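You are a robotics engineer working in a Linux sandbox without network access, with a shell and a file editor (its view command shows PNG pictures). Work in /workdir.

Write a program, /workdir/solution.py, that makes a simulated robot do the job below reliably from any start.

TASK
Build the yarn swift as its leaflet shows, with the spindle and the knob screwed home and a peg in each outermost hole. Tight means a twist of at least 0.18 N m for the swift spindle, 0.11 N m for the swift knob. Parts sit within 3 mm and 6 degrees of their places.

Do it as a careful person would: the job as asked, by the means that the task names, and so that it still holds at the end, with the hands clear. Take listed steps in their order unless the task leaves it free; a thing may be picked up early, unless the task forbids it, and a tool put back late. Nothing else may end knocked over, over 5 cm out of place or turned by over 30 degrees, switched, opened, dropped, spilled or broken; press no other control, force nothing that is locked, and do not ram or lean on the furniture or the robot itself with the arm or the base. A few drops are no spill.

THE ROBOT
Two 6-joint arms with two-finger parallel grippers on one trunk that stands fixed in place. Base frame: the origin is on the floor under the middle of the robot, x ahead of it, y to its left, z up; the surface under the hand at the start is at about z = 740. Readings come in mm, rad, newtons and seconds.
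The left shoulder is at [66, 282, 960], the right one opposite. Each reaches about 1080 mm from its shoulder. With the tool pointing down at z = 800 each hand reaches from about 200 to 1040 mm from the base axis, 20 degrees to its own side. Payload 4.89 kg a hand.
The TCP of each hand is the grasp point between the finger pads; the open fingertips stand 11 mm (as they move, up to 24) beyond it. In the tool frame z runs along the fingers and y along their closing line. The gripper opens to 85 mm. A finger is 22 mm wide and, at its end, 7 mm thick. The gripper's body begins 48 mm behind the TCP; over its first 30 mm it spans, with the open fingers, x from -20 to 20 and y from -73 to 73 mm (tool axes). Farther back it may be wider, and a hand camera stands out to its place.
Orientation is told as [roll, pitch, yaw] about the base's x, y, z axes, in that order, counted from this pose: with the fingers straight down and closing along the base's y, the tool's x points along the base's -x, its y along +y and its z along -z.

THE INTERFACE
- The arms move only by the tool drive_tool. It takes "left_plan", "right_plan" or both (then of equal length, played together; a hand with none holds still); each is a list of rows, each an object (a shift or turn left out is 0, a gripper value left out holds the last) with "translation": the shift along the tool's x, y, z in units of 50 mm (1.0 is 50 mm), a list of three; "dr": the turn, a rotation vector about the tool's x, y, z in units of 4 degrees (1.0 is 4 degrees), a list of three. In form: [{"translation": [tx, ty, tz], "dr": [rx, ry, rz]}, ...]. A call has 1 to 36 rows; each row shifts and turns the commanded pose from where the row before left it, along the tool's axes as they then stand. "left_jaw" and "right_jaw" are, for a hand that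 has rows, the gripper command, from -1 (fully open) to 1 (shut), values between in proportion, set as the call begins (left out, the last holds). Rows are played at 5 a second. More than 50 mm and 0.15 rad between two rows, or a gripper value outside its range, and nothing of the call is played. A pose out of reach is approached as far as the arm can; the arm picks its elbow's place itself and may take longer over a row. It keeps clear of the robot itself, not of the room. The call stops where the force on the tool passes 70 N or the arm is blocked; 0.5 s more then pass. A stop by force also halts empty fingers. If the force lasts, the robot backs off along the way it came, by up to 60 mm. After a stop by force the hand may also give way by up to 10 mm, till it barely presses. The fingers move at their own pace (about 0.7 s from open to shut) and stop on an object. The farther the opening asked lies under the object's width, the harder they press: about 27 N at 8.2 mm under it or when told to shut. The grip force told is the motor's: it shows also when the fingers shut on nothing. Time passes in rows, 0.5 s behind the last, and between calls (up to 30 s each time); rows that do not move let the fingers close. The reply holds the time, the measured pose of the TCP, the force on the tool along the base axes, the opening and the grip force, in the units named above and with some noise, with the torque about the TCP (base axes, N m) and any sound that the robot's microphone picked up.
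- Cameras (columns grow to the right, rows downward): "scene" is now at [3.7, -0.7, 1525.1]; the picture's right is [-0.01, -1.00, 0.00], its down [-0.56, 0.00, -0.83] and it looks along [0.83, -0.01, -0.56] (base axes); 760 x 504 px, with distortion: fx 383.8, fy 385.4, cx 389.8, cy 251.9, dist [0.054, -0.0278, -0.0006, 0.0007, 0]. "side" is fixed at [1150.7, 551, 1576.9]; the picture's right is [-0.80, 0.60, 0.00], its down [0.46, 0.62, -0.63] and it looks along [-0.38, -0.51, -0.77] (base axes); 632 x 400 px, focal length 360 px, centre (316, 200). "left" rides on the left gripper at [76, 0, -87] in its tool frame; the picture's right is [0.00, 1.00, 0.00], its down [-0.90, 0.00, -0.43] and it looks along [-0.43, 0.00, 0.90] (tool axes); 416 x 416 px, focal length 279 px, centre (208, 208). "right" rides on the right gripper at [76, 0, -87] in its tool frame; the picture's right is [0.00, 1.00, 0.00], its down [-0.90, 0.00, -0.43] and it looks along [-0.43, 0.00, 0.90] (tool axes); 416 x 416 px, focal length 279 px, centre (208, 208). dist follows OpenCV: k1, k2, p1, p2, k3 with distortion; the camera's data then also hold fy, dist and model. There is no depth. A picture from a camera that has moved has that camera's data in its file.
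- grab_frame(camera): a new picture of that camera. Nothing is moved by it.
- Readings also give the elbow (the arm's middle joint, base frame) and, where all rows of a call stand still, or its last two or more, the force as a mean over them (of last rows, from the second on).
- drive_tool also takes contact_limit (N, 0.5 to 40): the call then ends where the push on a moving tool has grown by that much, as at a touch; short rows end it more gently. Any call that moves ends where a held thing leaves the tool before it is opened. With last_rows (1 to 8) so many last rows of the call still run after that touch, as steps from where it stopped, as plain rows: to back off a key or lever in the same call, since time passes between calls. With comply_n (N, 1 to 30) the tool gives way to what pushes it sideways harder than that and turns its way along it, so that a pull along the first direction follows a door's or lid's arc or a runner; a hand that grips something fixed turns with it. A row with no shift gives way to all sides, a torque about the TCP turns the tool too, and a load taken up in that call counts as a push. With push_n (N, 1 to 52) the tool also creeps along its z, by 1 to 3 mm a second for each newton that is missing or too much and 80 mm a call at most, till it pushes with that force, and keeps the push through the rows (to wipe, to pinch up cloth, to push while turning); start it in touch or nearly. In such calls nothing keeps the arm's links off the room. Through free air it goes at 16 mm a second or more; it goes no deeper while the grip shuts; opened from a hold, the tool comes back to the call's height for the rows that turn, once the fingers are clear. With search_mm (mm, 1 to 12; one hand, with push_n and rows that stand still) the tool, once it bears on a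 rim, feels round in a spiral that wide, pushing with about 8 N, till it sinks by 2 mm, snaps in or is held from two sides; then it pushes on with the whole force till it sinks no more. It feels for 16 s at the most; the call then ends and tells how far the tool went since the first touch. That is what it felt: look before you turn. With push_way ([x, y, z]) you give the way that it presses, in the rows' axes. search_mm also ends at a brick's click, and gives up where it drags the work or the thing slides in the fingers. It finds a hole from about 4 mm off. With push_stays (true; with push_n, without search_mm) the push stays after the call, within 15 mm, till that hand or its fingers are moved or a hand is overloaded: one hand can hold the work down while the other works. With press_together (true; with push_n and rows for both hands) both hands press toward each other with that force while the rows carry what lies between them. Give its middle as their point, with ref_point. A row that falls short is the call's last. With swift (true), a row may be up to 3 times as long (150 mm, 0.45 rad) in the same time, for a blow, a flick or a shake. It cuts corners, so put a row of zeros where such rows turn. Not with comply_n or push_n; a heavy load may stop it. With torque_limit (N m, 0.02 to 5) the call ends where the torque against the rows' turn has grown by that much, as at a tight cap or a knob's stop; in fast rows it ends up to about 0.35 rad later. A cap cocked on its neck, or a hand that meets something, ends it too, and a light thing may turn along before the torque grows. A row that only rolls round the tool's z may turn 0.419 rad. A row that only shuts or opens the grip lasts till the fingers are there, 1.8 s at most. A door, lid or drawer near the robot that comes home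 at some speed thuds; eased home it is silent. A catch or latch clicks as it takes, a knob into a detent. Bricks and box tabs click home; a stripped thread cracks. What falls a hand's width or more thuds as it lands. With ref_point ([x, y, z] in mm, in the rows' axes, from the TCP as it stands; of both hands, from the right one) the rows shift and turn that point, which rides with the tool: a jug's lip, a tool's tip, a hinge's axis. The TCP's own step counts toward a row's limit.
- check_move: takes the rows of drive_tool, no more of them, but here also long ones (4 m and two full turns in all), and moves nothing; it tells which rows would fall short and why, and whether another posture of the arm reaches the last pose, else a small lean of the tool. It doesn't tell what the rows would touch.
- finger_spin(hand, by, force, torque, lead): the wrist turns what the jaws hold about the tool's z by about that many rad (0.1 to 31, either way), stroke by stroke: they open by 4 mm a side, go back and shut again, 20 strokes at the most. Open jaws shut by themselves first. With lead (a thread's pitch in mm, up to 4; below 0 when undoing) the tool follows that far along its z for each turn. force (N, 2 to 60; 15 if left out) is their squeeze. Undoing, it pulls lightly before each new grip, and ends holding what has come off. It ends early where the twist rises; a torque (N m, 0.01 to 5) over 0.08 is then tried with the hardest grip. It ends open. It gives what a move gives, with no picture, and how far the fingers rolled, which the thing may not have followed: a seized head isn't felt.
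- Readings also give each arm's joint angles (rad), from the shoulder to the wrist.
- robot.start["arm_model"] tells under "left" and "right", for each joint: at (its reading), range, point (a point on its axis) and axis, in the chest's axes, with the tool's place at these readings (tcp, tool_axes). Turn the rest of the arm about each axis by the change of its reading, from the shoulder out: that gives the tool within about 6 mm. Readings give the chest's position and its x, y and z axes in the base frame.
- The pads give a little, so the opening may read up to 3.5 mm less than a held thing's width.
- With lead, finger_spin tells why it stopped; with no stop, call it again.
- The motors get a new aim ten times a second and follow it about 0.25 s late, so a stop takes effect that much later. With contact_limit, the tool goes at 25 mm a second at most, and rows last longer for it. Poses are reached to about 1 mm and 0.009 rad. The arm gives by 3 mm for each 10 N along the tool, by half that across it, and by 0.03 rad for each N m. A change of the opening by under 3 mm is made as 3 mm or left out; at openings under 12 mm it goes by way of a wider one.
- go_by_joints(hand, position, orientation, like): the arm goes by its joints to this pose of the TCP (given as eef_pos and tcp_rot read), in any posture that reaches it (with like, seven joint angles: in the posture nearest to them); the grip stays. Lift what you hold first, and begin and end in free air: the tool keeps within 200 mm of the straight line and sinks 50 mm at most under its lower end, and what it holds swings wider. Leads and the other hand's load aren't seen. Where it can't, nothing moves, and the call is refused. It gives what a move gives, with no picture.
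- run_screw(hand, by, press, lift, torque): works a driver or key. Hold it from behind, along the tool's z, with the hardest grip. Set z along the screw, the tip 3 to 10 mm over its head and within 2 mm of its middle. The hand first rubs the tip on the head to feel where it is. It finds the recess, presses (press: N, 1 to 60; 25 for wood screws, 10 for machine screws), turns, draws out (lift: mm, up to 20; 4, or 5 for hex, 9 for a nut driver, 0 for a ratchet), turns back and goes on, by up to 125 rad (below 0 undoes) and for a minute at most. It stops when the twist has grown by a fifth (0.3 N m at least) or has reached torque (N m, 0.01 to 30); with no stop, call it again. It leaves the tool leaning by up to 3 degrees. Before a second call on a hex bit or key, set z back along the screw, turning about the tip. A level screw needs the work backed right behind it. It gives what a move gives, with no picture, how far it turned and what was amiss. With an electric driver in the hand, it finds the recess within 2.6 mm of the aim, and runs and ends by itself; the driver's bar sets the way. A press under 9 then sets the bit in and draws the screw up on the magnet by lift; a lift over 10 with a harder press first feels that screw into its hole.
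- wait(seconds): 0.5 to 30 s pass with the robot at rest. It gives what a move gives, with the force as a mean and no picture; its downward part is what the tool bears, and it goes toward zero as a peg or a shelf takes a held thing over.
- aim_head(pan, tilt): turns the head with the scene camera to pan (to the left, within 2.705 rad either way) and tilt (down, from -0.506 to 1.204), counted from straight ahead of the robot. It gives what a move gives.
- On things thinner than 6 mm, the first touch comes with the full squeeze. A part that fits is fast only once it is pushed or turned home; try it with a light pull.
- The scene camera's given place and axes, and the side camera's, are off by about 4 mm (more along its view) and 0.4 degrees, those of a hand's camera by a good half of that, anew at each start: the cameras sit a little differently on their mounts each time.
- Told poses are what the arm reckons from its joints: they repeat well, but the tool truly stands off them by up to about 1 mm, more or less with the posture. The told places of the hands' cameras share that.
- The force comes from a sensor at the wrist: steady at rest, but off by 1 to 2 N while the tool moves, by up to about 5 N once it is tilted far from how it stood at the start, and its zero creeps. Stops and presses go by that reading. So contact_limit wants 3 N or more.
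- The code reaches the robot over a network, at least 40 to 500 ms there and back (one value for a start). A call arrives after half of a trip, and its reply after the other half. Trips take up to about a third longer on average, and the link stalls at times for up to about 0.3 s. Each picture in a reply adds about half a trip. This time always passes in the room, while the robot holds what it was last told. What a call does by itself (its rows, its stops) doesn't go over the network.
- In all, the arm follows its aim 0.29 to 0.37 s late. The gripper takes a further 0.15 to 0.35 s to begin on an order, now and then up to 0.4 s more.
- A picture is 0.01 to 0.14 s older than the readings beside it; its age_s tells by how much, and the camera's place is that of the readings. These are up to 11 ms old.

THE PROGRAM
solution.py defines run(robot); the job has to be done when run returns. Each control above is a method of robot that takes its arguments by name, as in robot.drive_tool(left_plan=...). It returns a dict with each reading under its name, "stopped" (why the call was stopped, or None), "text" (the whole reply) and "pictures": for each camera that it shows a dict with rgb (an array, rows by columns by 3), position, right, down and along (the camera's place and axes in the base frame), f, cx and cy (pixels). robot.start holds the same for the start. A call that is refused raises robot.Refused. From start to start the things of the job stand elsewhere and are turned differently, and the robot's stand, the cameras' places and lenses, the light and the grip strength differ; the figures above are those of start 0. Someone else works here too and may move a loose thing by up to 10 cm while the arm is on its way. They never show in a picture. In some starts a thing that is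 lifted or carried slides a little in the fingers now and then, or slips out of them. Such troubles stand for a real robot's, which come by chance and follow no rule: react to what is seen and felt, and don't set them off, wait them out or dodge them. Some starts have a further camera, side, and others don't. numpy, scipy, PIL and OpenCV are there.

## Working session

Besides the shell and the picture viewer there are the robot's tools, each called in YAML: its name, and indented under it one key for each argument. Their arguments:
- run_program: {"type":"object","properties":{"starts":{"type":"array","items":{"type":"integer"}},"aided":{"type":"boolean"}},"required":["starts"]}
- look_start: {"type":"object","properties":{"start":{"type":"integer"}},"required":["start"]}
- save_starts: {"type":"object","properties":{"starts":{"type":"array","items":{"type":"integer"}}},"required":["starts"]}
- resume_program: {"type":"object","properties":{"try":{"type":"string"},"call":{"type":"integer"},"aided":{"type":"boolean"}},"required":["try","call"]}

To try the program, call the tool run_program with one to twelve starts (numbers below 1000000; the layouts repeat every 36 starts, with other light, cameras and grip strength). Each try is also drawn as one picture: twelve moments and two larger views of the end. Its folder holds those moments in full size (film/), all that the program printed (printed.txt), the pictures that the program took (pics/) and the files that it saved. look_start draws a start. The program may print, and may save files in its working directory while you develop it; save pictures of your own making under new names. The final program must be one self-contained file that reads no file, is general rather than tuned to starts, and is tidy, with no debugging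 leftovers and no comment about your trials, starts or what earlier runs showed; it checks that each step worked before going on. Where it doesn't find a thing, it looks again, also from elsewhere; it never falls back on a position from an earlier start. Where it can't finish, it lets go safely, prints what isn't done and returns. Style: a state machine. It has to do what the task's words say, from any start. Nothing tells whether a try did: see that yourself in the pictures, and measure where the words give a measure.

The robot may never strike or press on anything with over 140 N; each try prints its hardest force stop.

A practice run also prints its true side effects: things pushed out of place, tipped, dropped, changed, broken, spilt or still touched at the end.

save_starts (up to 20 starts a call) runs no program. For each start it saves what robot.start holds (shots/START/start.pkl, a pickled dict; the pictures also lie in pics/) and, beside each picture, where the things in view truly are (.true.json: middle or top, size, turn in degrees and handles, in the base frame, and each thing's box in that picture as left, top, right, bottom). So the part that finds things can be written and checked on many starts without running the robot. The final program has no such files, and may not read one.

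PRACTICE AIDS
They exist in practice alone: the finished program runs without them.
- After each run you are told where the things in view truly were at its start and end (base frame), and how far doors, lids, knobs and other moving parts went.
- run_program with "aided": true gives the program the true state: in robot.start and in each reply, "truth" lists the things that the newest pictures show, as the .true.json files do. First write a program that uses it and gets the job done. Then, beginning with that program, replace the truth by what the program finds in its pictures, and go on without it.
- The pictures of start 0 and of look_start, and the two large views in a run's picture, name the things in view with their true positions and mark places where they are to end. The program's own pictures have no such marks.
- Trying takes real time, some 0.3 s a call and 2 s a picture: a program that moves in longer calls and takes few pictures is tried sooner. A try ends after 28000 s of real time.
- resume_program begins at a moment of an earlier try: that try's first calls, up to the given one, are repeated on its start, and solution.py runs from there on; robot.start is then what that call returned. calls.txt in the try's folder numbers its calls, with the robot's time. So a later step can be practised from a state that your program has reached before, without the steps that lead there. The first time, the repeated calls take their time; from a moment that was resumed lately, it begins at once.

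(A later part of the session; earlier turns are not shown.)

run_program:
  starts: [389,390,391,393,394,395,410,420,432,437,442,455]

```text
start 389: the program ran to its end; ended at 1393 s after 479 calls; force stops 0; side effects: none; picture: runs/043_start389/film.png
truly, at the start (base frame, mm): swift foot middle [813.0, 190.0, 758.0], turned -84.0 degrees; cross foot middle [790.0, -74.0, 758.0], turned 0.0 degrees; nylon washer middle [813.0, 563.0, 752.0], turned 74.0 degrees; nylon washer middle [894.0, 66.0, 753.0], turned -147.0 degrees; swift arm middle [717.0, 260.0, 757.0], turned 97.0 degrees; swift arm middle [792.0, 511.0, 757.0], turned 0.0 degrees; yarn peg middle [740.0, -154.0, 806.0], turned -90.0 degrees; yarn peg middle [790.0, -154.0, 806.0], turned -90.0 degrees; yarn peg middle [840.0, -155.0, 806.0], turned -90.0 degrees; yarn peg middle [890.0, -155.0, 806.0], turned -90.0 degrees; swift spindle middle [628.0, 139.0, 764.0], turned -167.0 degrees; swift knob middle [612.0, -72.0, 760.0], turned -63.0 degrees; yarn swift project board middle [791.0, 181.0, 744.0], turned -90.0 degrees; peg holder middle [790.0, -154.0, 760.0], turned -90.0 degrees
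truly, at the end (base frame, mm): swift foot middle [743.0, 230.0, 758.0], turned -89.0 degrees; cross foot middle [743.0, 230.0, 758.0], turned 1.0 degrees; nylon washer middle [743.0, 231.0, 825.0], turned 36.0 degrees; nylon washer middle [743.0, 230.0, 801.0], turned -153.0 degrees; swift arm middle [743.0, 230.0, 813.0], turned 90.0 degrees; swift arm middle [743.0, 230.0, 813.0], turned 0.0 degrees; yarn peg middle [898.0, 232.0, 856.0], turned -70.0 degrees; yarn peg middle [742.0, 385.0, 856.0], turned -50.0 degrees; yarn peg middle [588.0, 229.0, 856.0], turned -63.0 degrees; yarn peg middle [744.0, 75.0, 856.0], turned -67.0 degrees; swift spindle middle [743.0, 230.0, 796.0], turned -178.0 degrees; swift knob middle [743.0, 230.0, 841.0], turned -38.0 degrees
Setback while trying to put on the lower washer: the fingers did not get the washer right
The yarn swift is built.

start 390: the program ran to its end; ended at 828 s after 455 calls; force stops 0; side effects: none; picture: runs/043_start390/film.png
truly, at the start (base frame, mm): swift foot middle [824.0, 56.0, 758.0], turned 48.0 degrees; cross foot middle [801.0, -228.0, 758.0], turned 1.0 degrees; nylon washer middle [679.0, 112.0, 753.0], turned 157.0 degrees; nylon washer middle [850.0, 222.0, 753.0], turned 82.0 degrees; swift arm middle [793.0, 282.0, 757.0], turned 1.0 degrees; swift arm middle [792.0, 357.0, 757.0], turned 1.0 degrees; yarn peg middle [753.0, -309.0, 806.0], turned -89.0 degrees; yarn peg middle [803.0, -308.0, 806.0], turned -89.0 degrees; yarn peg middle [853.0, -307.0, 806.0], turned -89.0 degrees; yarn peg middle [903.0, -306.0, 806.0], turned -89.0 degrees; swift spindle middle [936.0, -396.0, 755.0], turned 82.0 degrees; swift knob middle [714.0, -162.0, 760.0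], turned -131.0 degrees; yarn swift project board middle [797.0, 27.0, 744.0], turned -89.0 degrees; peg holder middle [803.0, -308.0, 760.0], turned -89.0 degrees
truly, at the end (base frame, mm): swift foot middle [729.0, -33.0, 758.0], turned 46.0 degrees; cross foot middle [791.0, -185.0, 772.0], turned -14.0 degrees; nylon washer middle [679.0, 112.0, 753.0], turned 157.0 degrees; nylon washer middle [850.0, 222.0, 753.0], turned 82.0 degrees; swift arm middle [793.0, 282.0, 757.0], turned 1.0 degrees; swift arm middle [792.0, 357.0, 757.0], turned 1.0 degrees; yarn peg middle [753.0, -309.0, 806.0], turned -89.0 degrees; yarn peg middle [803.0, -308.0, 806.0], turned -89.0 degrees; yarn peg middle [853.0, -307.0, 806.0], turned -89.0 degrees; yarn peg middle [903.0, -306.0, 806.0], turned -89.0 degrees; swift spindle middle [936.0, -396.0, 755.0], turned 82.0 degrees; swift knob middle [714.0, -162.0, 760.0], turned -131.0 degrees; peg holder middle [803.0, -308.0, 760.0], turned -89.0 degrees
Setback while trying to lay the cross foot into it: the cross foot slipped out of the fingers
Setback while trying to lay the cross foot into it: the knob is nowhere to be seen
Setback while trying to lay the cross foot into it: the knob is nowhere to be seen
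Setback while trying to lay the cross foot into it: the knob is nowhere to be seen
Setback while trying to lay the cross foot into it: the knob is nowhere to be seen
Setback while trying to lay the cross foot into it: the knob is nowhere to be seen
Setback while trying to lay the cross foot into it: the knob is nowhere to be seen
Setback while trying to lay the cross foot into it: the knob is nowhere to be seen
Not done: lay the cross foot into it; stand the spindle in the feet; screw the spindle home; put on the lower washer; put on the lower arm; put on the upper arm; put on the upper washer; start the knob on the spindle; screw the knob home; stand a peg in each outermost hole; check the swift.

start 391: the program ran to its end; ended at 1570 s after 556 calls; force stops 0; side effects: none; picture: runs/043_start391/film.png
truly, at the start (base frame, mm): swift foot middle [811.0, 127.0, 758.0], turned -41.0 degrees; cross foot middle [799.0, -85.0, 758.0], turned 1.0 degrees; nylon washer middle [777.0, 367.0, 753.0], turned -101.0 degrees; nylon washer middle [957.0, 258.0, 753.0], turned 132.0 degrees; swift arm middle [792.0, 425.0, 757.0], turned 1.0 degrees; swift arm middle [791.0, 500.0, 757.0], turned 1.0 degrees; yarn peg middle [750.0, -165.0, 806.0], turned -89.0 degrees; yarn peg middle [800.0, -165.0, 806.0], turned -89.0 degrees; yarn peg middle [850.0, -164.0, 806.0], turned -89.0 degrees; yarn peg middle [900.0, -163.0, 806.0], turned -89.0 degrees; swift spindle middle [607.0, -9.0, 755.0], turned -49.0 degrees; swift knob middle [655.0, 131.0, 760.0], turned -39.0 degrees; peg holder middle [800.0, -165.0, 760.0], turned -89.0 degrees; yarn swift project board middle [796.0, 170.0, 744.0], turned -89.0 degrees
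truly, at the end (base frame, mm): swift foot middle [756.0, 108.0, 758.0], turned -60.0 degrees; cross foot middle [756.0, 108.0, 758.0], turned 31.0 degrees; nylon washer middle [756.0, 108.0, 825.0], turned -116.0 degrees; nylon washer middle [756.0, 109.0, 801.0], turned 115.0 degrees; swift arm middle [757.0, 109.0, 813.0], turned -59.0 degrees; swift arm middle [756.0, 109.0, 813.0], turned 31.0 degrees; yarn peg middle [890.0, 188.0, 856.0], turned -62.0 degrees; yarn peg middle [677.0, 242.0, 856.0], turned -63.0 degrees; yarn peg middle [836.0, -24.0, 856.0], turned -78.0 degrees; yarn peg middle [623.0, 30.0, 856.0], turned -65.0 degrees; swift spindle middle [756.0, 108.0, 796.0], turned -44.0 degrees; swift knob middle [756.0, 108.0, 841.0], turned -40.0 degrees
Setback while trying to stand the spindle in the feet: the fingers met something on their way to the spindle
Setback while trying to stand the spindle in the feet: the fingers met something on their way to the spindle
Setback while trying to stand the spindle in the feet: the fingers met something on their way to the spindle
Setback while trying to stand the spindle in the feet: the fingers met something on their way to the spindle
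The yarn swift is built.

start 393: the program ran to its end; ended at 1177 s after 440 calls; force stops 0; side effects: none; picture: runs/043_start393/film.png
truly, at the start (base frame, mm): swift foot middle [777.0, 174.0, 758.0], turned -5.0 degrees; cross foot middle [785.0, -185.0, 758.0], turned 0.0 degrees; nylon washer middle [814.0, 267.0, 753.0], turned 18.0 degrees; nylon washer middle [959.0, -58.0, 753.0], turned 59.0 degrees; swift arm middle [785.0, 325.0, 757.0], turned 0.0 degrees; swift arm middle [785.0, 400.0, 757.0], turned 0.0 degrees; yarn peg middle [735.0, -265.0, 806.0], turned -90.0 degrees; yarn peg middle [785.0, -265.0, 806.0], turned -90.0 degrees; yarn peg middle [835.0, -265.0, 806.0], turned -90.0 degrees; yarn peg middle [885.0, -265.0, 806.0], turned -90.0 degrees; swift spindle middle [634.0, 1.0, 764.0], turned 159.0 degrees; swift knob middle [756.0, 106.0, 760.0], turned -115.0 degrees; peg holder middle [785.0, -265.0, 760.0], turned -90.0 degrees; yarn swift project board middle [785.0, 70.0, 744.0], turned -90.0 degrees
truly, at the end (base frame, mm): swift foot middle [764.0, -8.0, 758.0], turned -45.0 degrees; cross foot middle [764.0, -8.0, 758.0], turned 45.0 degrees; nylon washer middle [764.0, -8.0, 825.0], turned -2.0 degrees; nylon washer middle [765.0, -8.0, 801.0], turned 56.0 degrees; swift arm middle [764.0, -8.0, 813.0], turned -46.0 degrees; swift arm middle [764.0, -8.0, 813.0], turned 44.0 degrees; yarn peg middle [656.0, 103.0, 856.0], turned -55.0 degrees; yarn peg middle [873.0, -119.0, 856.0], turned -85.0 degrees; yarn peg middle [653.0, -116.0, 856.0], turned -71.0 degrees; yarn peg middle [875.0, 100.0, 856.0], turned -66.0 degrees; swift spindle middle [764.0, -8.0, 796.0], turned 142.0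 degrees; swift knob middle [764.0, -8.0, 841.0], turned -126.0 degrees; peg holder middle [785.0, -265.0, 760.0], turned -90.0 degrees
Setback while trying to lay down the swift foot: the swift foot is not where it was
The yarn swift is built.

start 394: the program ran to its end; ended at 1342 s after 425 calls; force stops 0; side effects: none; picture: runs/043_start394/film.png
truly, at the start (base frame, mm): swift foot middle [840.0, -41.0, 758.0], turned 21.0 degrees; cross foot middle [840.0, -171.0, 758.0], turned 0.0 degrees; nylon washer middle [710.0, 157.0, 753.0], turned -4.0 degrees; nylon washer middle [956.0, 98.0, 753.0], turned -109.0 degrees; swift arm middle [842.0, 339.0, 757.0], turned 0.0 degrees; swift arm middle [842.0, 414.0, 757.0], turned 0.0 degrees; yarn peg middle [790.0, -250.0, 806.0], turned -90.0 degrees; yarn peg middle [840.0, -251.0, 806.0], turned -90.0 degrees; yarn peg middle [890.0, -251.0, 806.0], turned -90.0 degrees; yarn peg middle [940.0, -251.0, 806.0], turned -90.0 degrees; swift spindle middle [674.0, -98.0, 764.0], turned 20.0 degrees; swift knob middle [675.0, 77.0, 760.0], turned 33.0 degrees; peg holder middle [840.0, -251.0, 760.0], turned -90.0 degrees; yarn swift project board middle [841.0, 84.0, 744.0], turned -90.0 degrees
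truly, at the end (base frame, mm): swift foot middle [794.0, 16.0, 758.0], turned 0.0 degrees; cross foot middle [794.0, 16.0, 758.0], turned 90.0 degrees; nylon washer middle [794.0, 16.0, 825.0], turned -14.0 degrees; nylon washer middle [794.0, 17.0, 801.0], turned -123.0 degrees; swift arm middle [794.0, 17.0, 813.0], turned -1.0 degrees; swift arm middle [794.0, 17.0, 813.0], turned -91.0 degrees; yarn peg middle [796.0, 172.0, 856.0], turned -68.0 degrees; yarn peg middle [792.0, -138.0, 856.0], turned -86.0 degrees; yarn peg middle [949.0, 15.0, 856.0], turned -79.0 degrees; yarn peg middle [639.0, 19.0, 856.0], turned -67.0 degrees; swift spindle middle [794.0, 16.0, 796.0], turned 48.0 degrees; swift knob middle [794.0, 16.0, 841.0], turned 29.0 degrees
The yarn swift is built.

start 395: the program ran to its end; ended at 1314 s after 482 calls; force stops 0; side effects: none; picture: runs/043_start395/film.png
truly, at the start (base frame, mm): swift foot middle [749.0, 50.0, 758.0], turned -175.0 degrees; cross foot middle [831.0, -201.0, 758.0], turned 0.0 degrees; nylon washer middle [772.0, 127.0, 753.0], turned -135.0 degrees; nylon washer middle [909.0, 103.0, 753.0], turned 61.0 degrees; swift arm middle [865.0, 241.0, 757.0], turned -160.0 degrees; swift arm middle [834.0, 384.0, 757.0], turned 0.0 degrees; yarn peg middle [781.0, -281.0, 806.0], turned -90.0 degrees; yarn peg middle [831.0, -281.0, 806.0], turned -90.0 degrees; yarn peg middle [881.0, -281.0, 806.0], turned -90.0 degrees; yarn peg middle [931.0, -282.0, 806.0], turned -90.0 degrees; swift spindle middle [790.0, -132.0, 764.0], turned -25.0 degrees; swift knob middle [782.0, -31.0, 760.0], turned 39.0 degrees; peg holder middle [831.0, -281.0, 760.0], turned -90.0 degrees; yarn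 swift project board middle [832.0, 54.0, 744.0], turned -90.0 degrees
truly, at the end (base frame, mm): swift foot middle [844.0, 44.0, 758.0], turned 180.0 degrees; cross foot middle [844.0, 44.0, 758.0], turned 90.0 degrees; nylon washer middle [844.0, 44.0, 825.0], turned -143.0 degrees; nylon washer middle [844.0, 44.0, 801.0], turned 57.0 degrees; swift arm middle [844.0, 43.0, 813.0], turned 178.0 degrees; swift arm middle [844.0, 44.0, 813.0], turned -92.0 degrees; yarn peg middle [849.0, 198.0, 856.0], turned -63.0 degrees; yarn peg middle [839.0, -111.0, 856.0], turned -72.0 degrees; yarn peg middle [999.0, 38.0, 856.0], turned -65.0 degrees; yarn peg middle [689.0, 49.0, 856.0], turned -60.0 degrees; swift spindle middle [844.0, 44.0, 796.0], turned -73.0 degrees; swift knob middle [844.0, 44.0, 841.0], turned 46.0 degrees
Setback while trying to lay down the swift foot: the swift foot is not where it was
Setback while trying to stand a peg in each outermost hole: the right arm was stopped: stopped in row 27 (right hand): the arm was blocked; the commanded pose is now the measured one
The yarn swift is built.

start 410: the program ran to its end; ended at 1323 s after 458 calls; force stops 0; side effects: none; picture: runs/043_start410/film.png
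truly, at the start (base frame, mm): swift foot middle [698.0, 112.0, 758.0], turned -88.0 degrees; cross foot middle [797.0, -98.0, 758.0], turned 0.0 degrees; nylon washer middle [626.0, 125.0, 753.0], turned -37.0 degrees; nylon washer middle [952.0, 312.0, 753.0], turned -79.0 degrees; swift arm middle [795.0, 412.0, 757.0], turned 0.0 degrees; swift arm middle [794.0, 487.0, 757.0], turned 0.0 degrees; yarn peg middle [748.0, -178.0, 806.0], turned -90.0 degrees; yarn peg middle [798.0, -178.0, 806.0], turned -90.0 degrees; yarn peg middle [848.0, -178.0, 806.0], turned -90.0 degrees; yarn peg middle [898.0, -177.0, 806.0], turned -90.0 degrees; swift spindle middle [626.0, -174.0, 764.0], turned -152.0 degrees; swift knob middle [617.0, 68.0, 760.0], turned -81.0 degrees; peg holder middle [798.0, -178.0, 760.0], turned -90.0 degrees; yarn swift project board middle [796.0, 157.0, 744.0], turned -90.0 degrees
truly, at the end (base frame, mm): swift foot middle [748.0, 189.0, 758.0], turned -105.0 degrees; cross foot middle [748.0, 189.0, 758.0], turned -15.0 degrees; nylon washer middle [749.0, 189.0, 801.0], turned -38.0 degrees; nylon washer middle [748.0, 189.0, 825.0], turned -88.0 degrees; swift arm middle [749.0, 189.0, 813.0], turned 75.0 degrees; swift arm middle [749.0, 189.0, 813.0], turned -15.0 degrees; yarn peg middle [898.0, 149.0, 856.0], turned -61.0 degrees; yarn peg middle [790.0, 338.0, 856.0], turned -61.0 degrees; yarn peg middle [599.0, 229.0, 856.0], turned -60.0 degrees; yarn peg middle [707.0, 39.0, 856.0], turned -64.0 degrees; swift spindle middle [748.0, 189.0, 796.0], turned -164.0 degrees; swift knob middle [748.0, 189.0, 841.0], turned -83.0 degrees
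Setback while trying to put on the lower arm: the fingers did not get the arm right
The yarn swift is built.

start 420: the program ran to its end; ended at 1522 s after 527 calls; force stops 0; side effects: none; picture: runs/043_start420/film.png
truly, at the start (base frame, mm): swift foot middle [826.0, 100.0, 758.0], turned -41.0 degrees; cross foot middle [782.0, -87.0, 758.0], turned -1.0 degrees; nylon washer middle [659.0, 165.0, 753.0], turned -63.0 degrees; nylon washer middle [860.0, 250.0, 753.0], turned -139.0 degrees; swift arm middle [788.0, 423.0, 757.0], turned -1.0 degrees; swift arm middle [788.0, 498.0, 757.0], turned -1.0 degrees; yarn peg middle [731.0, -166.0, 806.0], turned -91.0 degrees; yarn peg middle [781.0, -167.0, 806.0], turned -91.0 degrees; yarn peg middle [831.0, -167.0, 806.0], turned -91.0 degrees; yarn peg middle [881.0, -168.0, 806.0], turned -91.0 degrees; swift spindle middle [917.0, -219.0, 754.0], turned -18.0 degrees; swift knob middle [678.0, 62.0, 760.0], turned 19.0 degrees; peg holder middle [781.0, -167.0, 760.0], turned -91.0 degrees; yarn swift project board middle [785.0, 168.0, 744.0], turned -91.0 degrees
truly, at the end (base frame, mm): swift foot middle [815.0, 96.0, 758.0], turned -45.0 degrees; cross foot middle [815.0, 96.0, 758.0], turned 45.0 degrees; nylon washer middle [815.0, 96.0, 801.0], turned -59.0 degrees; nylon washer middle [815.0, 96.0, 825.0], turned -153.0 degrees; swift arm middle [815.0, 96.0, 813.0], turned -45.0 degrees; swift arm middle [815.0, 96.0, 813.0], turned 46.0 degrees; yarn peg middle [923.0, 207.0, 856.0], turned -58.0 degrees; yarn peg middle [705.0, 205.0, 856.0], turned -58.0 degrees; yarn peg middle [707.0, -15.0, 856.0], turned -73.0 degrees; yarn peg middle [926.0,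 -13.0, 856.0], turned -79.0 degrees; swift spindle middle [815.0, 96.0, 796.0], turned 81.0 degrees; swift knob middle [815.0, 96.0, 841.0], turned 34.0 degrees
Setback while trying to stand the spindle in the feet: the spindle slipped out of the fingers
Setback while trying to put on the upper arm: the arm slipped out of the fingers
The yarn swift is built.

start 432: the program ran to its end; ended at 1177 s after 433 calls; force stops 0; side effects: none; picture: runs/043_start432/film.png
truly, at the start (base frame, mm): swift foot middle [745.0, 126.0, 758.0], turned -84.0 degrees; cross foot middle [796.0, -182.0, 758.0], turned 2.0 degrees; nylon washer middle [683.0, -79.0, 753.0], turned -90.0 degrees; nylon washer middle [931.0, 219.0, 753.0], turned 18.0 degrees; swift arm middle [780.0, 327.0, 757.0], turned 2.0 degrees; swift arm middle [778.0, 402.0, 757.0], turned 2.0 degrees; yarn peg middle [749.0, -264.0, 806.0], turned -88.0 degrees; yarn peg middle [799.0, -262.0, 806.0], turned -88.0 degrees; yarn peg middle [849.0, -261.0, 806.0], turned -88.0 degrees; yarn peg middle [899.0, -259.0, 806.0], turned -88.0 degrees; swift spindle middle [657.0, -247.0, 764.0], turned -91.0 degrees; swift knob middle [739.0, -101.0, 760.0], turned -76.0 degrees; peg holder middle [799.0, -262.0, 760.0], turned -88.0 degrees; yarn swift project board middle [788.0, 72.0, 744.0], turned -88.0 degrees
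truly, at the end (base frame, mm): swift foot middle [717.0, 89.0, 758.0], turned -43.0 degrees; cross foot middle [717.0, 89.0, 758.0], turned 47.0 degrees; nylon washer middle [717.0, 88.0, 801.0], turned -81.0 degrees; nylon washer middle [717.0, 89.0, 825.0], turned -1.0 degrees; swift arm middle [717.0, 89.0, 813.0], turned -42.0 degrees; swift arm middle [717.0, 89.0, 813.0], turned 48.0 degrees; yarn peg middle [820.0, 204.0, 856.0], turned -54.0 degrees; yarn peg middle [613.0, -27.0, 856.0], turned -57.0 degrees; yarn peg middle [601.0, 192.0, 856.0], turned -49.0 degrees; yarn peg middle [832.0, -15.0, 856.0], turned -68.0 degrees; swift spindle middle [717.0, 89.0, 796.0], turned -61.0 degrees; swift knob middle [717.0, 89.0, 841.0], turned -59.0 degrees; peg holder middle [799.0, -262.0, 760.0], turned -88.0 degrees
Setback while trying to lay down the swift foot: the swift foot is not where it was
The yarn swift is built.

start 437: the program ran to its end; ended at 1343 s after 473 calls; force stops 0; side effects: none; picture: runs/043_start437/film.png
truly, at the start (base frame, mm): swift foot middle [800.0, 105.0, 758.0], turned -94.0 degrees; cross foot middle [799.0, -224.0, 758.0], turned 0.0 degrees; nylon washer middle [610.0, 32.0, 750.0], turned 150.0 degrees; nylon washer middle [953.0, 141.0, 753.0], turned 14.0 degrees; swift arm middle [795.0, 286.0, 757.0], turned 0.0 degrees; swift arm middle [794.0, 361.0, 757.0], turned 0.0 degrees; yarn peg middle [750.0, -305.0, 806.0], turned -90.0 degrees; yarn peg middle [800.0, -304.0, 806.0], turned -90.0 degrees; yarn peg middle [850.0, -304.0, 806.0], turned -90.0 degrees; yarn peg middle [900.0, -304.0, 806.0], turned -90.0 degrees; swift spindle middle [778.0, -363.0, 755.0], turned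 93.0 degrees; swift knob middle [743.0, -86.0, 760.0], turned -33.0 degrees; peg holder middle [800.0, -304.0, 760.0], turned -90.0 degrees; yarn swift project board middle [797.0, 31.0, 744.0], turned -90.0 degrees
truly, at the end (base frame, mm): swift foot middle [740.0, 40.0, 758.0], turned -134.0 degrees; cross foot middle [740.0, 40.0, 758.0], turned -44.0 degrees; nylon washer middle [740.0, 40.0, 801.0], turned -174.0 degrees; nylon washer middle [740.0, 40.0, 825.0], turned 3.0 degrees; swift arm middle [740.0, 40.0, 813.0], turned 44.0 degrees; swift arm middle [740.0, 40.0, 813.0], turned -46.0 degrees; yarn peg middle [852.0, 147.0, 856.0], turned -64.0 degrees; yarn peg middle [628.0, -67.0, 856.0], turned -75.0 degrees; yarn peg middle [632.0, 152.0, 856.0], turned -56.0 degrees; yarn peg middle [848.0, -71.0, 856.0], turned -70.0 degrees; swift spindle middle [740.0, 40.0, 796.0], turned 53.0 degrees; swift knob middle [740.0, 40.0, 841.0], turned -31.0 degrees; peg holder middle [801.0, -304.0, 760.0], turned -90.0 degrees
Setback while trying to put on the upper arm: the arm slipped out of the fingers
Setback while trying to put on the upper arm: the arm slipped out of the fingers
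The yarn swift is built.

start 442: the program ran to its end; ended at 1096 s after 455 calls; force stops 0; side effects: none; picture: runs/043_start442/film.png
truly, at the start (base frame, mm): swift foot middle [668.0, 71.0, 758.0], turned 93.0 degrees; cross foot middle [787.0, -239.0, 758.0], turned 1.0 degrees; nylon washer middle [749.0, 409.0, 749.0], turned 95.0 degrees; nylon washer middle [934.0, -83.0, 753.0], turned -23.0 degrees; swift arm middle [808.0, 244.0, 757.0], turned -173.0 degrees; swift arm middle [781.0, 346.0, 757.0], turned 1.0 degrees; yarn peg middle [737.0, -320.0, 806.0], turned -89.0 degrees; yarn peg middle [787.0, -319.0, 806.0], turned -89.0 degrees; yarn peg middle [837.0, -319.0, 806.0], turned -89.0 degrees; yarn peg middle [887.0, -318.0, 806.0], turned -89.0 degrees; swift spindle middle [897.0, -360.0, 764.0], turned 1.0 degrees; swift knob middle [807.0, -145.0, 760.0], turned 55.0 degrees; peg holder middle [787.0, -319.0, 760.0], turned -89.0 degrees; yarn swift project board middle [784.0, 16.0, 744.0], turned -89.0 degrees
truly, at the end (base frame, mm): swift foot middle [711.0, 46.0, 758.0], turned 135.0 degrees; cross foot middle [711.0, 46.0, 758.0], turned 46.0 degrees; nylon washer middle [749.0, 410.0, 749.0], turned 95.0 degrees; nylon washer middle [711.0, 46.0, 801.0], turned -17.0 degrees; swift arm middle [763.0, -224.0, 757.0], turned -180.0 degrees; swift arm middle [781.0, 346.0, 757.0], turned 1.0 degrees; yarn peg middle [738.0, -319.0, 806.0], turned -89.0 degrees; yarn peg middle [788.0, -319.0, 806.0], turned -89.0 degrees; yarn peg middle [838.0, -319.0, 806.0], turned -89.0 degrees; yarn peg middle [888.0, -318.0, 806.0], turned -89.0 degrees; swift spindle middle [711.0, 46.0, 796.0], turned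 74.0 degrees; swift knob middle [807.0, -145.0, 760.0], turned 55.0 degrees; peg holder middle [788.0, -319.0, 760.0], turned -89.0 degrees
Setback while trying to lay down the swift foot: the swift foot is not where it was
Setback while trying to put on the lower arm: the arm is not where it was
Setback while trying to put on the lower arm: the arm is not where it was
Setback while trying to put on the lower arm: the arm is not where it was
Setback while trying to put on the lower arm: the arm is not where it was
Setback while trying to put on the lower arm: the swift is not where it was
Setback while trying to put on the lower arm: the arm is not where it was
Setback while trying to put on the lower arm: there is no clear way for the left hand
Setback while trying to put on the lower arm: the arm is not where it was
Not done: put on the lower arm; put on the upper arm; put on the upper washer; start the knob on the spindle; screw the knob home; stand a peg in each outermost hole; check the swift.

start 455: the program ran to its end; ended at 169 s after 90 calls; force stops 0; side effects: none; picture: runs/043_start455/film.png
truly, at the start (base frame, mm): swift foot middle [787.0, 34.0, 758.0], turned 21.0 degrees; cross foot middle [835.0, -193.0, 758.0], turned -1.0 degrees; nylon washer middle [751.0, 152.0, 753.0], turned 52.0 degrees; nylon washer middle [946.0, -14.0, 753.0], turned -159.0 degrees; swift arm middle [876.0, 341.0, 757.0], turned 177.0 degrees; swift arm middle [840.0, 392.0, 757.0], turned -1.0 degrees; yarn peg middle [784.0, -272.0, 806.0], turned -91.0 degrees; yarn peg middle [834.0, -273.0, 806.0], turned -91.0 degrees; yarn peg middle [884.0, -273.0, 806.0], turned -91.0 degrees; yarn peg middle [934.0, -274.0, 806.0], turned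 -91.0 degrees; swift spindle middle [816.0, -312.0, 763.0], turned -78.0 degrees; swift knob middle [803.0, -89.0, 760.0], turned 61.0 degrees; yarn swift project board middle [837.0, 62.0, 744.0], turned -91.0 degrees; peg holder middle [834.0, -273.0, 760.0], turned -91.0 degrees
truly, at the end (base frame, mm): swift foot middle [787.0, 34.0, 758.0], turned 21.0 degrees; cross foot middle [835.0, -193.0, 758.0], turned -1.0 degrees; nylon washer middle [751.0, 152.0, 753.0], turned 52.0 degrees; nylon washer middle [946.0, -14.0, 753.0], turned -159.0 degrees; swift arm middle [876.0, 341.0, 757.0], turned 177.0 degrees; swift arm middle [840.0, 392.0, 757.0], turned -1.0 degrees; yarn peg middle [784.0, -272.0, 806.0], turned -91.0 degrees; yarn peg middle [834.0, -273.0, 806.0], turned -91.0 degrees; yarn peg middle [884.0, -273.0, 806.0], turned -91.0 degrees; yarn peg middle [934.0, -274.0, 806.0], turned -91.0 degrees; swift spindle middle [816.0, -312.0, 763.0], turned -78.0 degrees; swift knob middle [803.0, -89.0, 760.0], turned 61.0 degrees
Setback while trying to find the parts: no bar lies flat for checking the camera
Setback while trying to find the parts: no bar lies flat for checking the camera
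Setback while trying to find the parts: no bar lies flat for checking the camera
Setback while trying to find the parts: no bar lies flat for checking the camera
Setback while trying to find the parts: no bar lies flat for checking the camera
Setback while trying to find the parts: no bar lies flat for checking the camera
Setback while trying to find the parts: no bar lies flat for checking the camera
Setback while trying to find the parts: no bar lies flat for checking the camera
Not done: find the parts; choose a place on the board; lay down the swift foot; lay the cross foot into it; stand the spindle in the feet; screw the spindle home; put on the lower washer; put on the lower arm; put on the upper arm; put on the upper washer; start the knob on the spindle; screw the knob home; stand a peg in each outermost hole; check the swift.
```

```bash
cd /workdir; python - <<'E'
from PIL import Image
import glob
def pics(run): return [f for f in sorted(glob.glob(f'runs/{run}/pics/*.png'),key=lambda f:int(f.split('/')[-1].split('_')[0])) if not f.split('/')[-1].startswith('000') and 'scene' not in f]
for r in('043_start455','043_start390','043_start442'): print(r,len(pics(r)))
fs=pics('043_start455')[:4]; print(fs)
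W=Image.new('RGB',(416*4,416))
for i,f in enumerate(fs): W.paste(Image.open(f).convert('RGB'),(i*416,0))
W.save('view/m.png')
E
```

```text
043_start455 32
043_start390 195
043_start442 161
['runs/043_start455/pics/007_left.png', 'runs/043_start455/pics/009_left.png', 'runs/043_start455/pics/012_left.png', 'runs/043_start455/pics/014_left.png']
```

View /workdir/view/m.png

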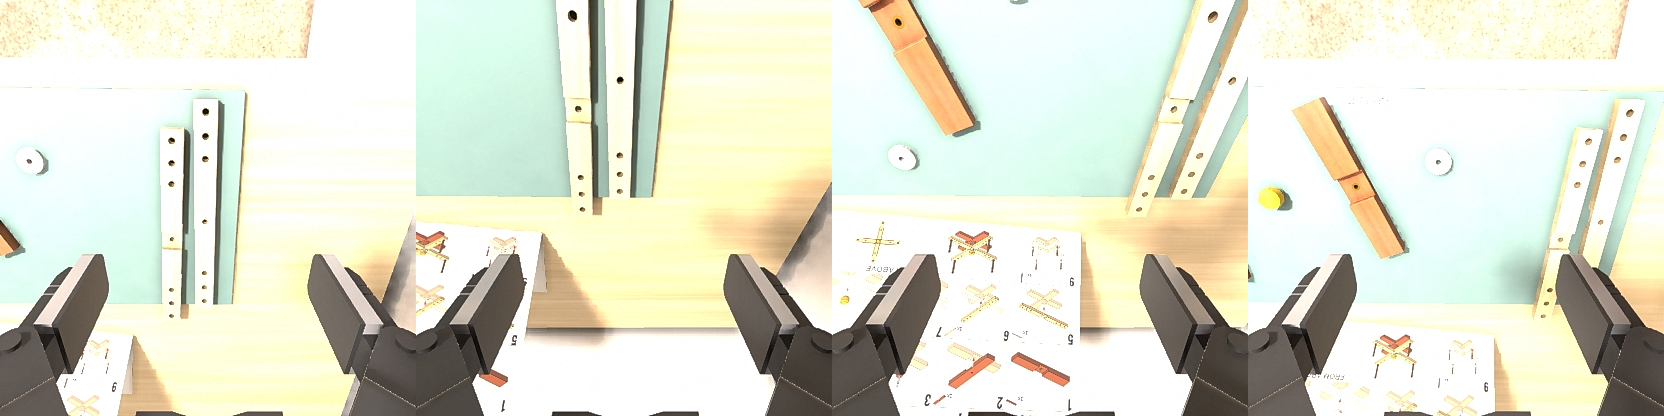

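View /workdir/runs/043_start442/film.png

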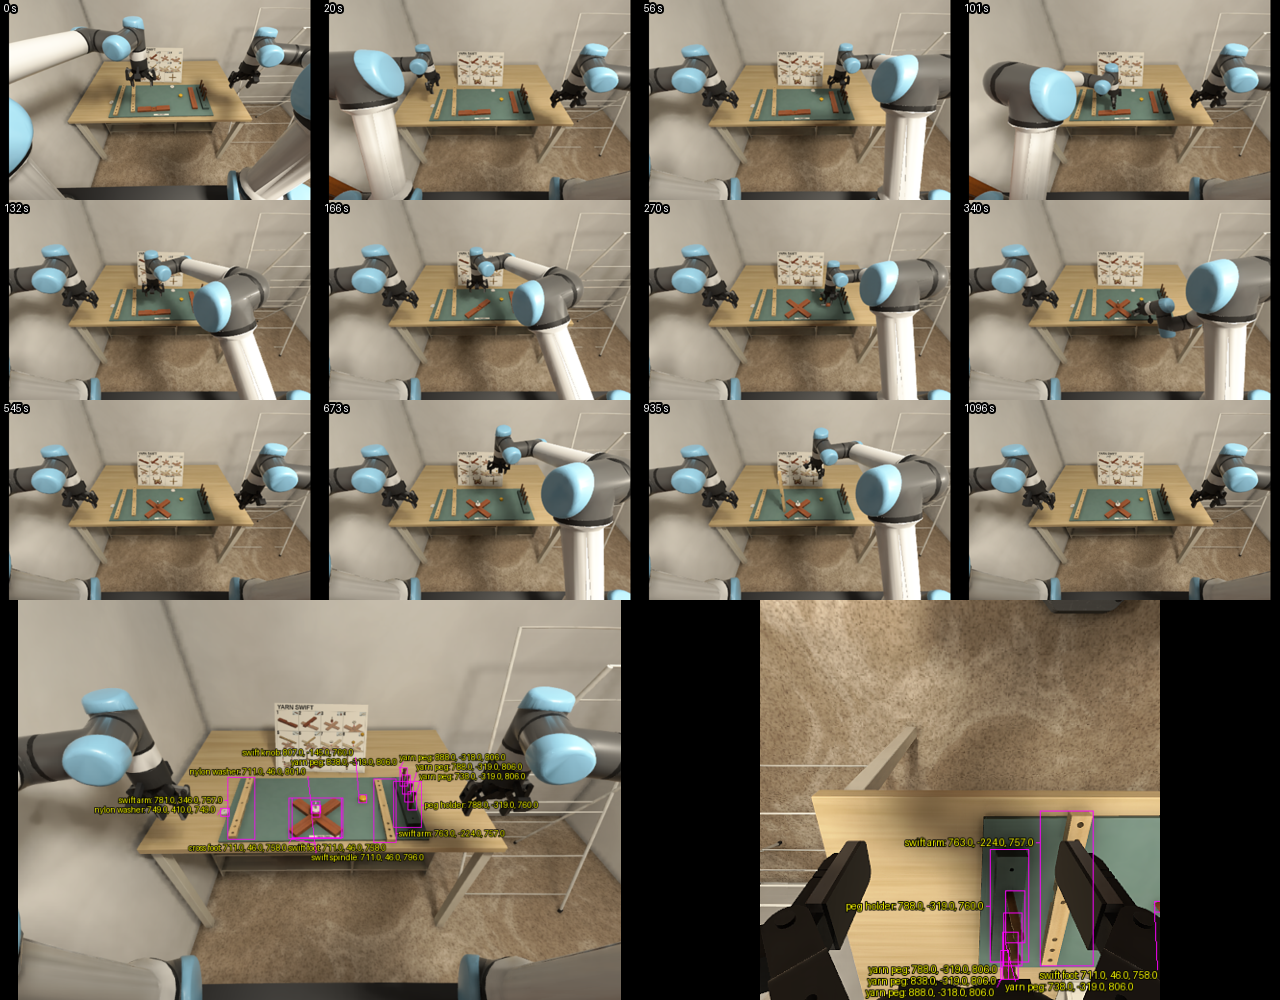

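```bash
cd /workdir; ls -ld --time-style=full-iso runs/043_* runs/042* runs/041* runs/040* runs/038_start372 runs/038_start388 | awk '{print $6,$7,$9}'; ls -l --time-style=full-iso runs/043_*/film.png | awk '{print $7,$9}'; uptime; python - <<'E'
from PIL import Image, ImageDraw
import glob
def pics(run): return [f for f in sorted(glob.glob(f'runs/{run}/pics/*.png'),key=lambda f:int(f.split('/')[-1].split('_')[0])) if not f.split('/')[-1].startswith('000') and 'scene' not in f]
fs=pics('043_start442')
calls=[l.split() for l in open('runs/043_start442/calls.txt') if 'grab_frame' in l][1:]
print(' '.join(f"{i}:{c[1]}{f.split('_')[-1][0]}" for i,(c,f) in enumerate(zip(calls,fs)) if i>50))
E
```

```text
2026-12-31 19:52:16.614825457 runs/038_start372
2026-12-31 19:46:46.602811538 runs/038_start388
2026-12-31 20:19:52.214895288 runs/040_start374
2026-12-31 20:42:24.422952322 runs/041_start374
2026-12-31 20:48:19.670967305 runs/042_start374
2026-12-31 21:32:56.447080207 runs/043_start389
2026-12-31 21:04:13.351007530 runs/043_start390
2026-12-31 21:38:45.935094948 runs/043_start391
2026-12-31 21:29:23.255071215 runs/043_start393
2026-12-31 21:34:48.259084923 runs/043_start394
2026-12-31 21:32:53.839080097 runs/043_start395
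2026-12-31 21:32:44.799079716 runs/043_start410
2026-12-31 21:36:54.039090229 runs/043_start420
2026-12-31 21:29:36.835071788 runs/043_start432
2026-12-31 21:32:32.323079190 runs/043_start437
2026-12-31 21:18:14.579043012 runs/043_start442
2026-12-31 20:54:36.690983207 runs/043_start455
00:00:00.000000000 runs/043_start389/film.png
00:00:00.000000000 runs/043_start390/film.png
00:00:00.000000000 runs/043_start391/film.png
00:00:00.000000000 runs/043_start393/film.png
00:00:00.000000000 runs/043_start394/film.png
00:00:00.000000000 runs/043_start395/film.png
00:00:00.000000000 runs/043_start410/film.png
00:00:00.000000000 runs/043_start420/film.png
00:00:00.000000000 runs/043_start432/film.png
00:00:00.000000000 runs/043_start437/film.png
00:00:00.000000000 runs/043_start442/film.png
00:00:00.000000000 runs/043_start455/film.png
 00:21:45 up 1 day, 14:50,  0 users,  load average: 0.00, 0.02, 0.00
51:312.4r 52:314.2r 53:329.8r 54:334.3r 55:352.1l 56:518.6l 57:522.9l 58:527.4l 59:530.1l 60:534.6l 61:550.5r 62:561.8r 63:563.7r 64:579.2r 65:583.6r 66:591.0l 67:596.0l 68:602.4l 69:612.1l 70:614.0l 71:616.3l 72:618.1l 73:625.4r 74:627.3r 75:629.5r 76:631.4r 77:639.2l 78:644.2l 79:651.2l 80:658.1l 81:659.9l 82:662.4l 83:664.2l 84:669.1r 85:671.0r 86:673.4r 87:675.2r 88:682.2l 89:687.3l 90:692.6l 91:701.7l 92:703.5l 93:705.8l 94:707.7l 95:714.4r 96:716.2r 97:718.5r 98:720.4r 99:730.8l 100:735.9l 101:742.8l 102:751.5l 103:753.4l 104:755.6l 105:757.5l 106:764.7r 107:766.6r 108:768.9r 109:770.7r 110:778.4l 111:783.5l 112:790.3l 113:801.6l 114:803.4l 115:816.3l 116:818.1l 117:820.5l 118:822.4l 119:827.3r 120:829.3r 121:831.5r 122:833.4r 123:843.2l 124:848.3l 125:868.2r 126:881.4r 127:886.4l 128:915.2l 129:917.1l 130:921.4l 131:923.9l 132:930.7r 133:932.6r 134:935.0r 135:937.0r 136:945.0r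 137:948.7r 138:961.7l 139:963.5l 140:966.0l 141:967.8l 142:975.1r 143:977.1r 144:980.2r 145:982.9r 146:989.0r 147:994.1r 148:1009.8l 149:1033.2l 150:1052.6l 151:1054.5l 152:1056.8l 153:1058.6l 154:1063.6r 155:1065.5r 156:1068.6r 157:1071.3r 158:1078.4l 159:1083.7l 160:1091.7l
```

```bash
cd /workdir; cat > dev/sheet.py <<'E'
import sys,glob
from PIL import Image, ImageDraw
def pics(run): return [f for f in sorted(glob.glob(f'/workdir/runs/{run}/pics/*.png'),key=lambda f:int(f.split('/')[-1].split('_')[0])) if not f.split('/')[-1].startswith('000') and 'scene' not in f]
if __name__=='__main__':
    fs=pics(sys.argv[1]); idx=[int(a) for a in sys.argv[2:]]
    W=Image.new('RGB',(416*4,416*((len(idx)+3)//4)))
    for k,i in enumerate(idx):
        im=Image.open(fs[i]).convert('RGB'); ImageDraw.Draw(im).text((4,4),f"{i} {fs[i].split('/')[-1]}",fill=(255,0,255)); W.paste(im,(k%4*416,k//4*416))
    W.save('/workdir/view/m.png')
E
python dev/sheet.py 043_start442 66 67 68 79 112 113 114 125 127 148 149 160
```

```text
(no output)
```

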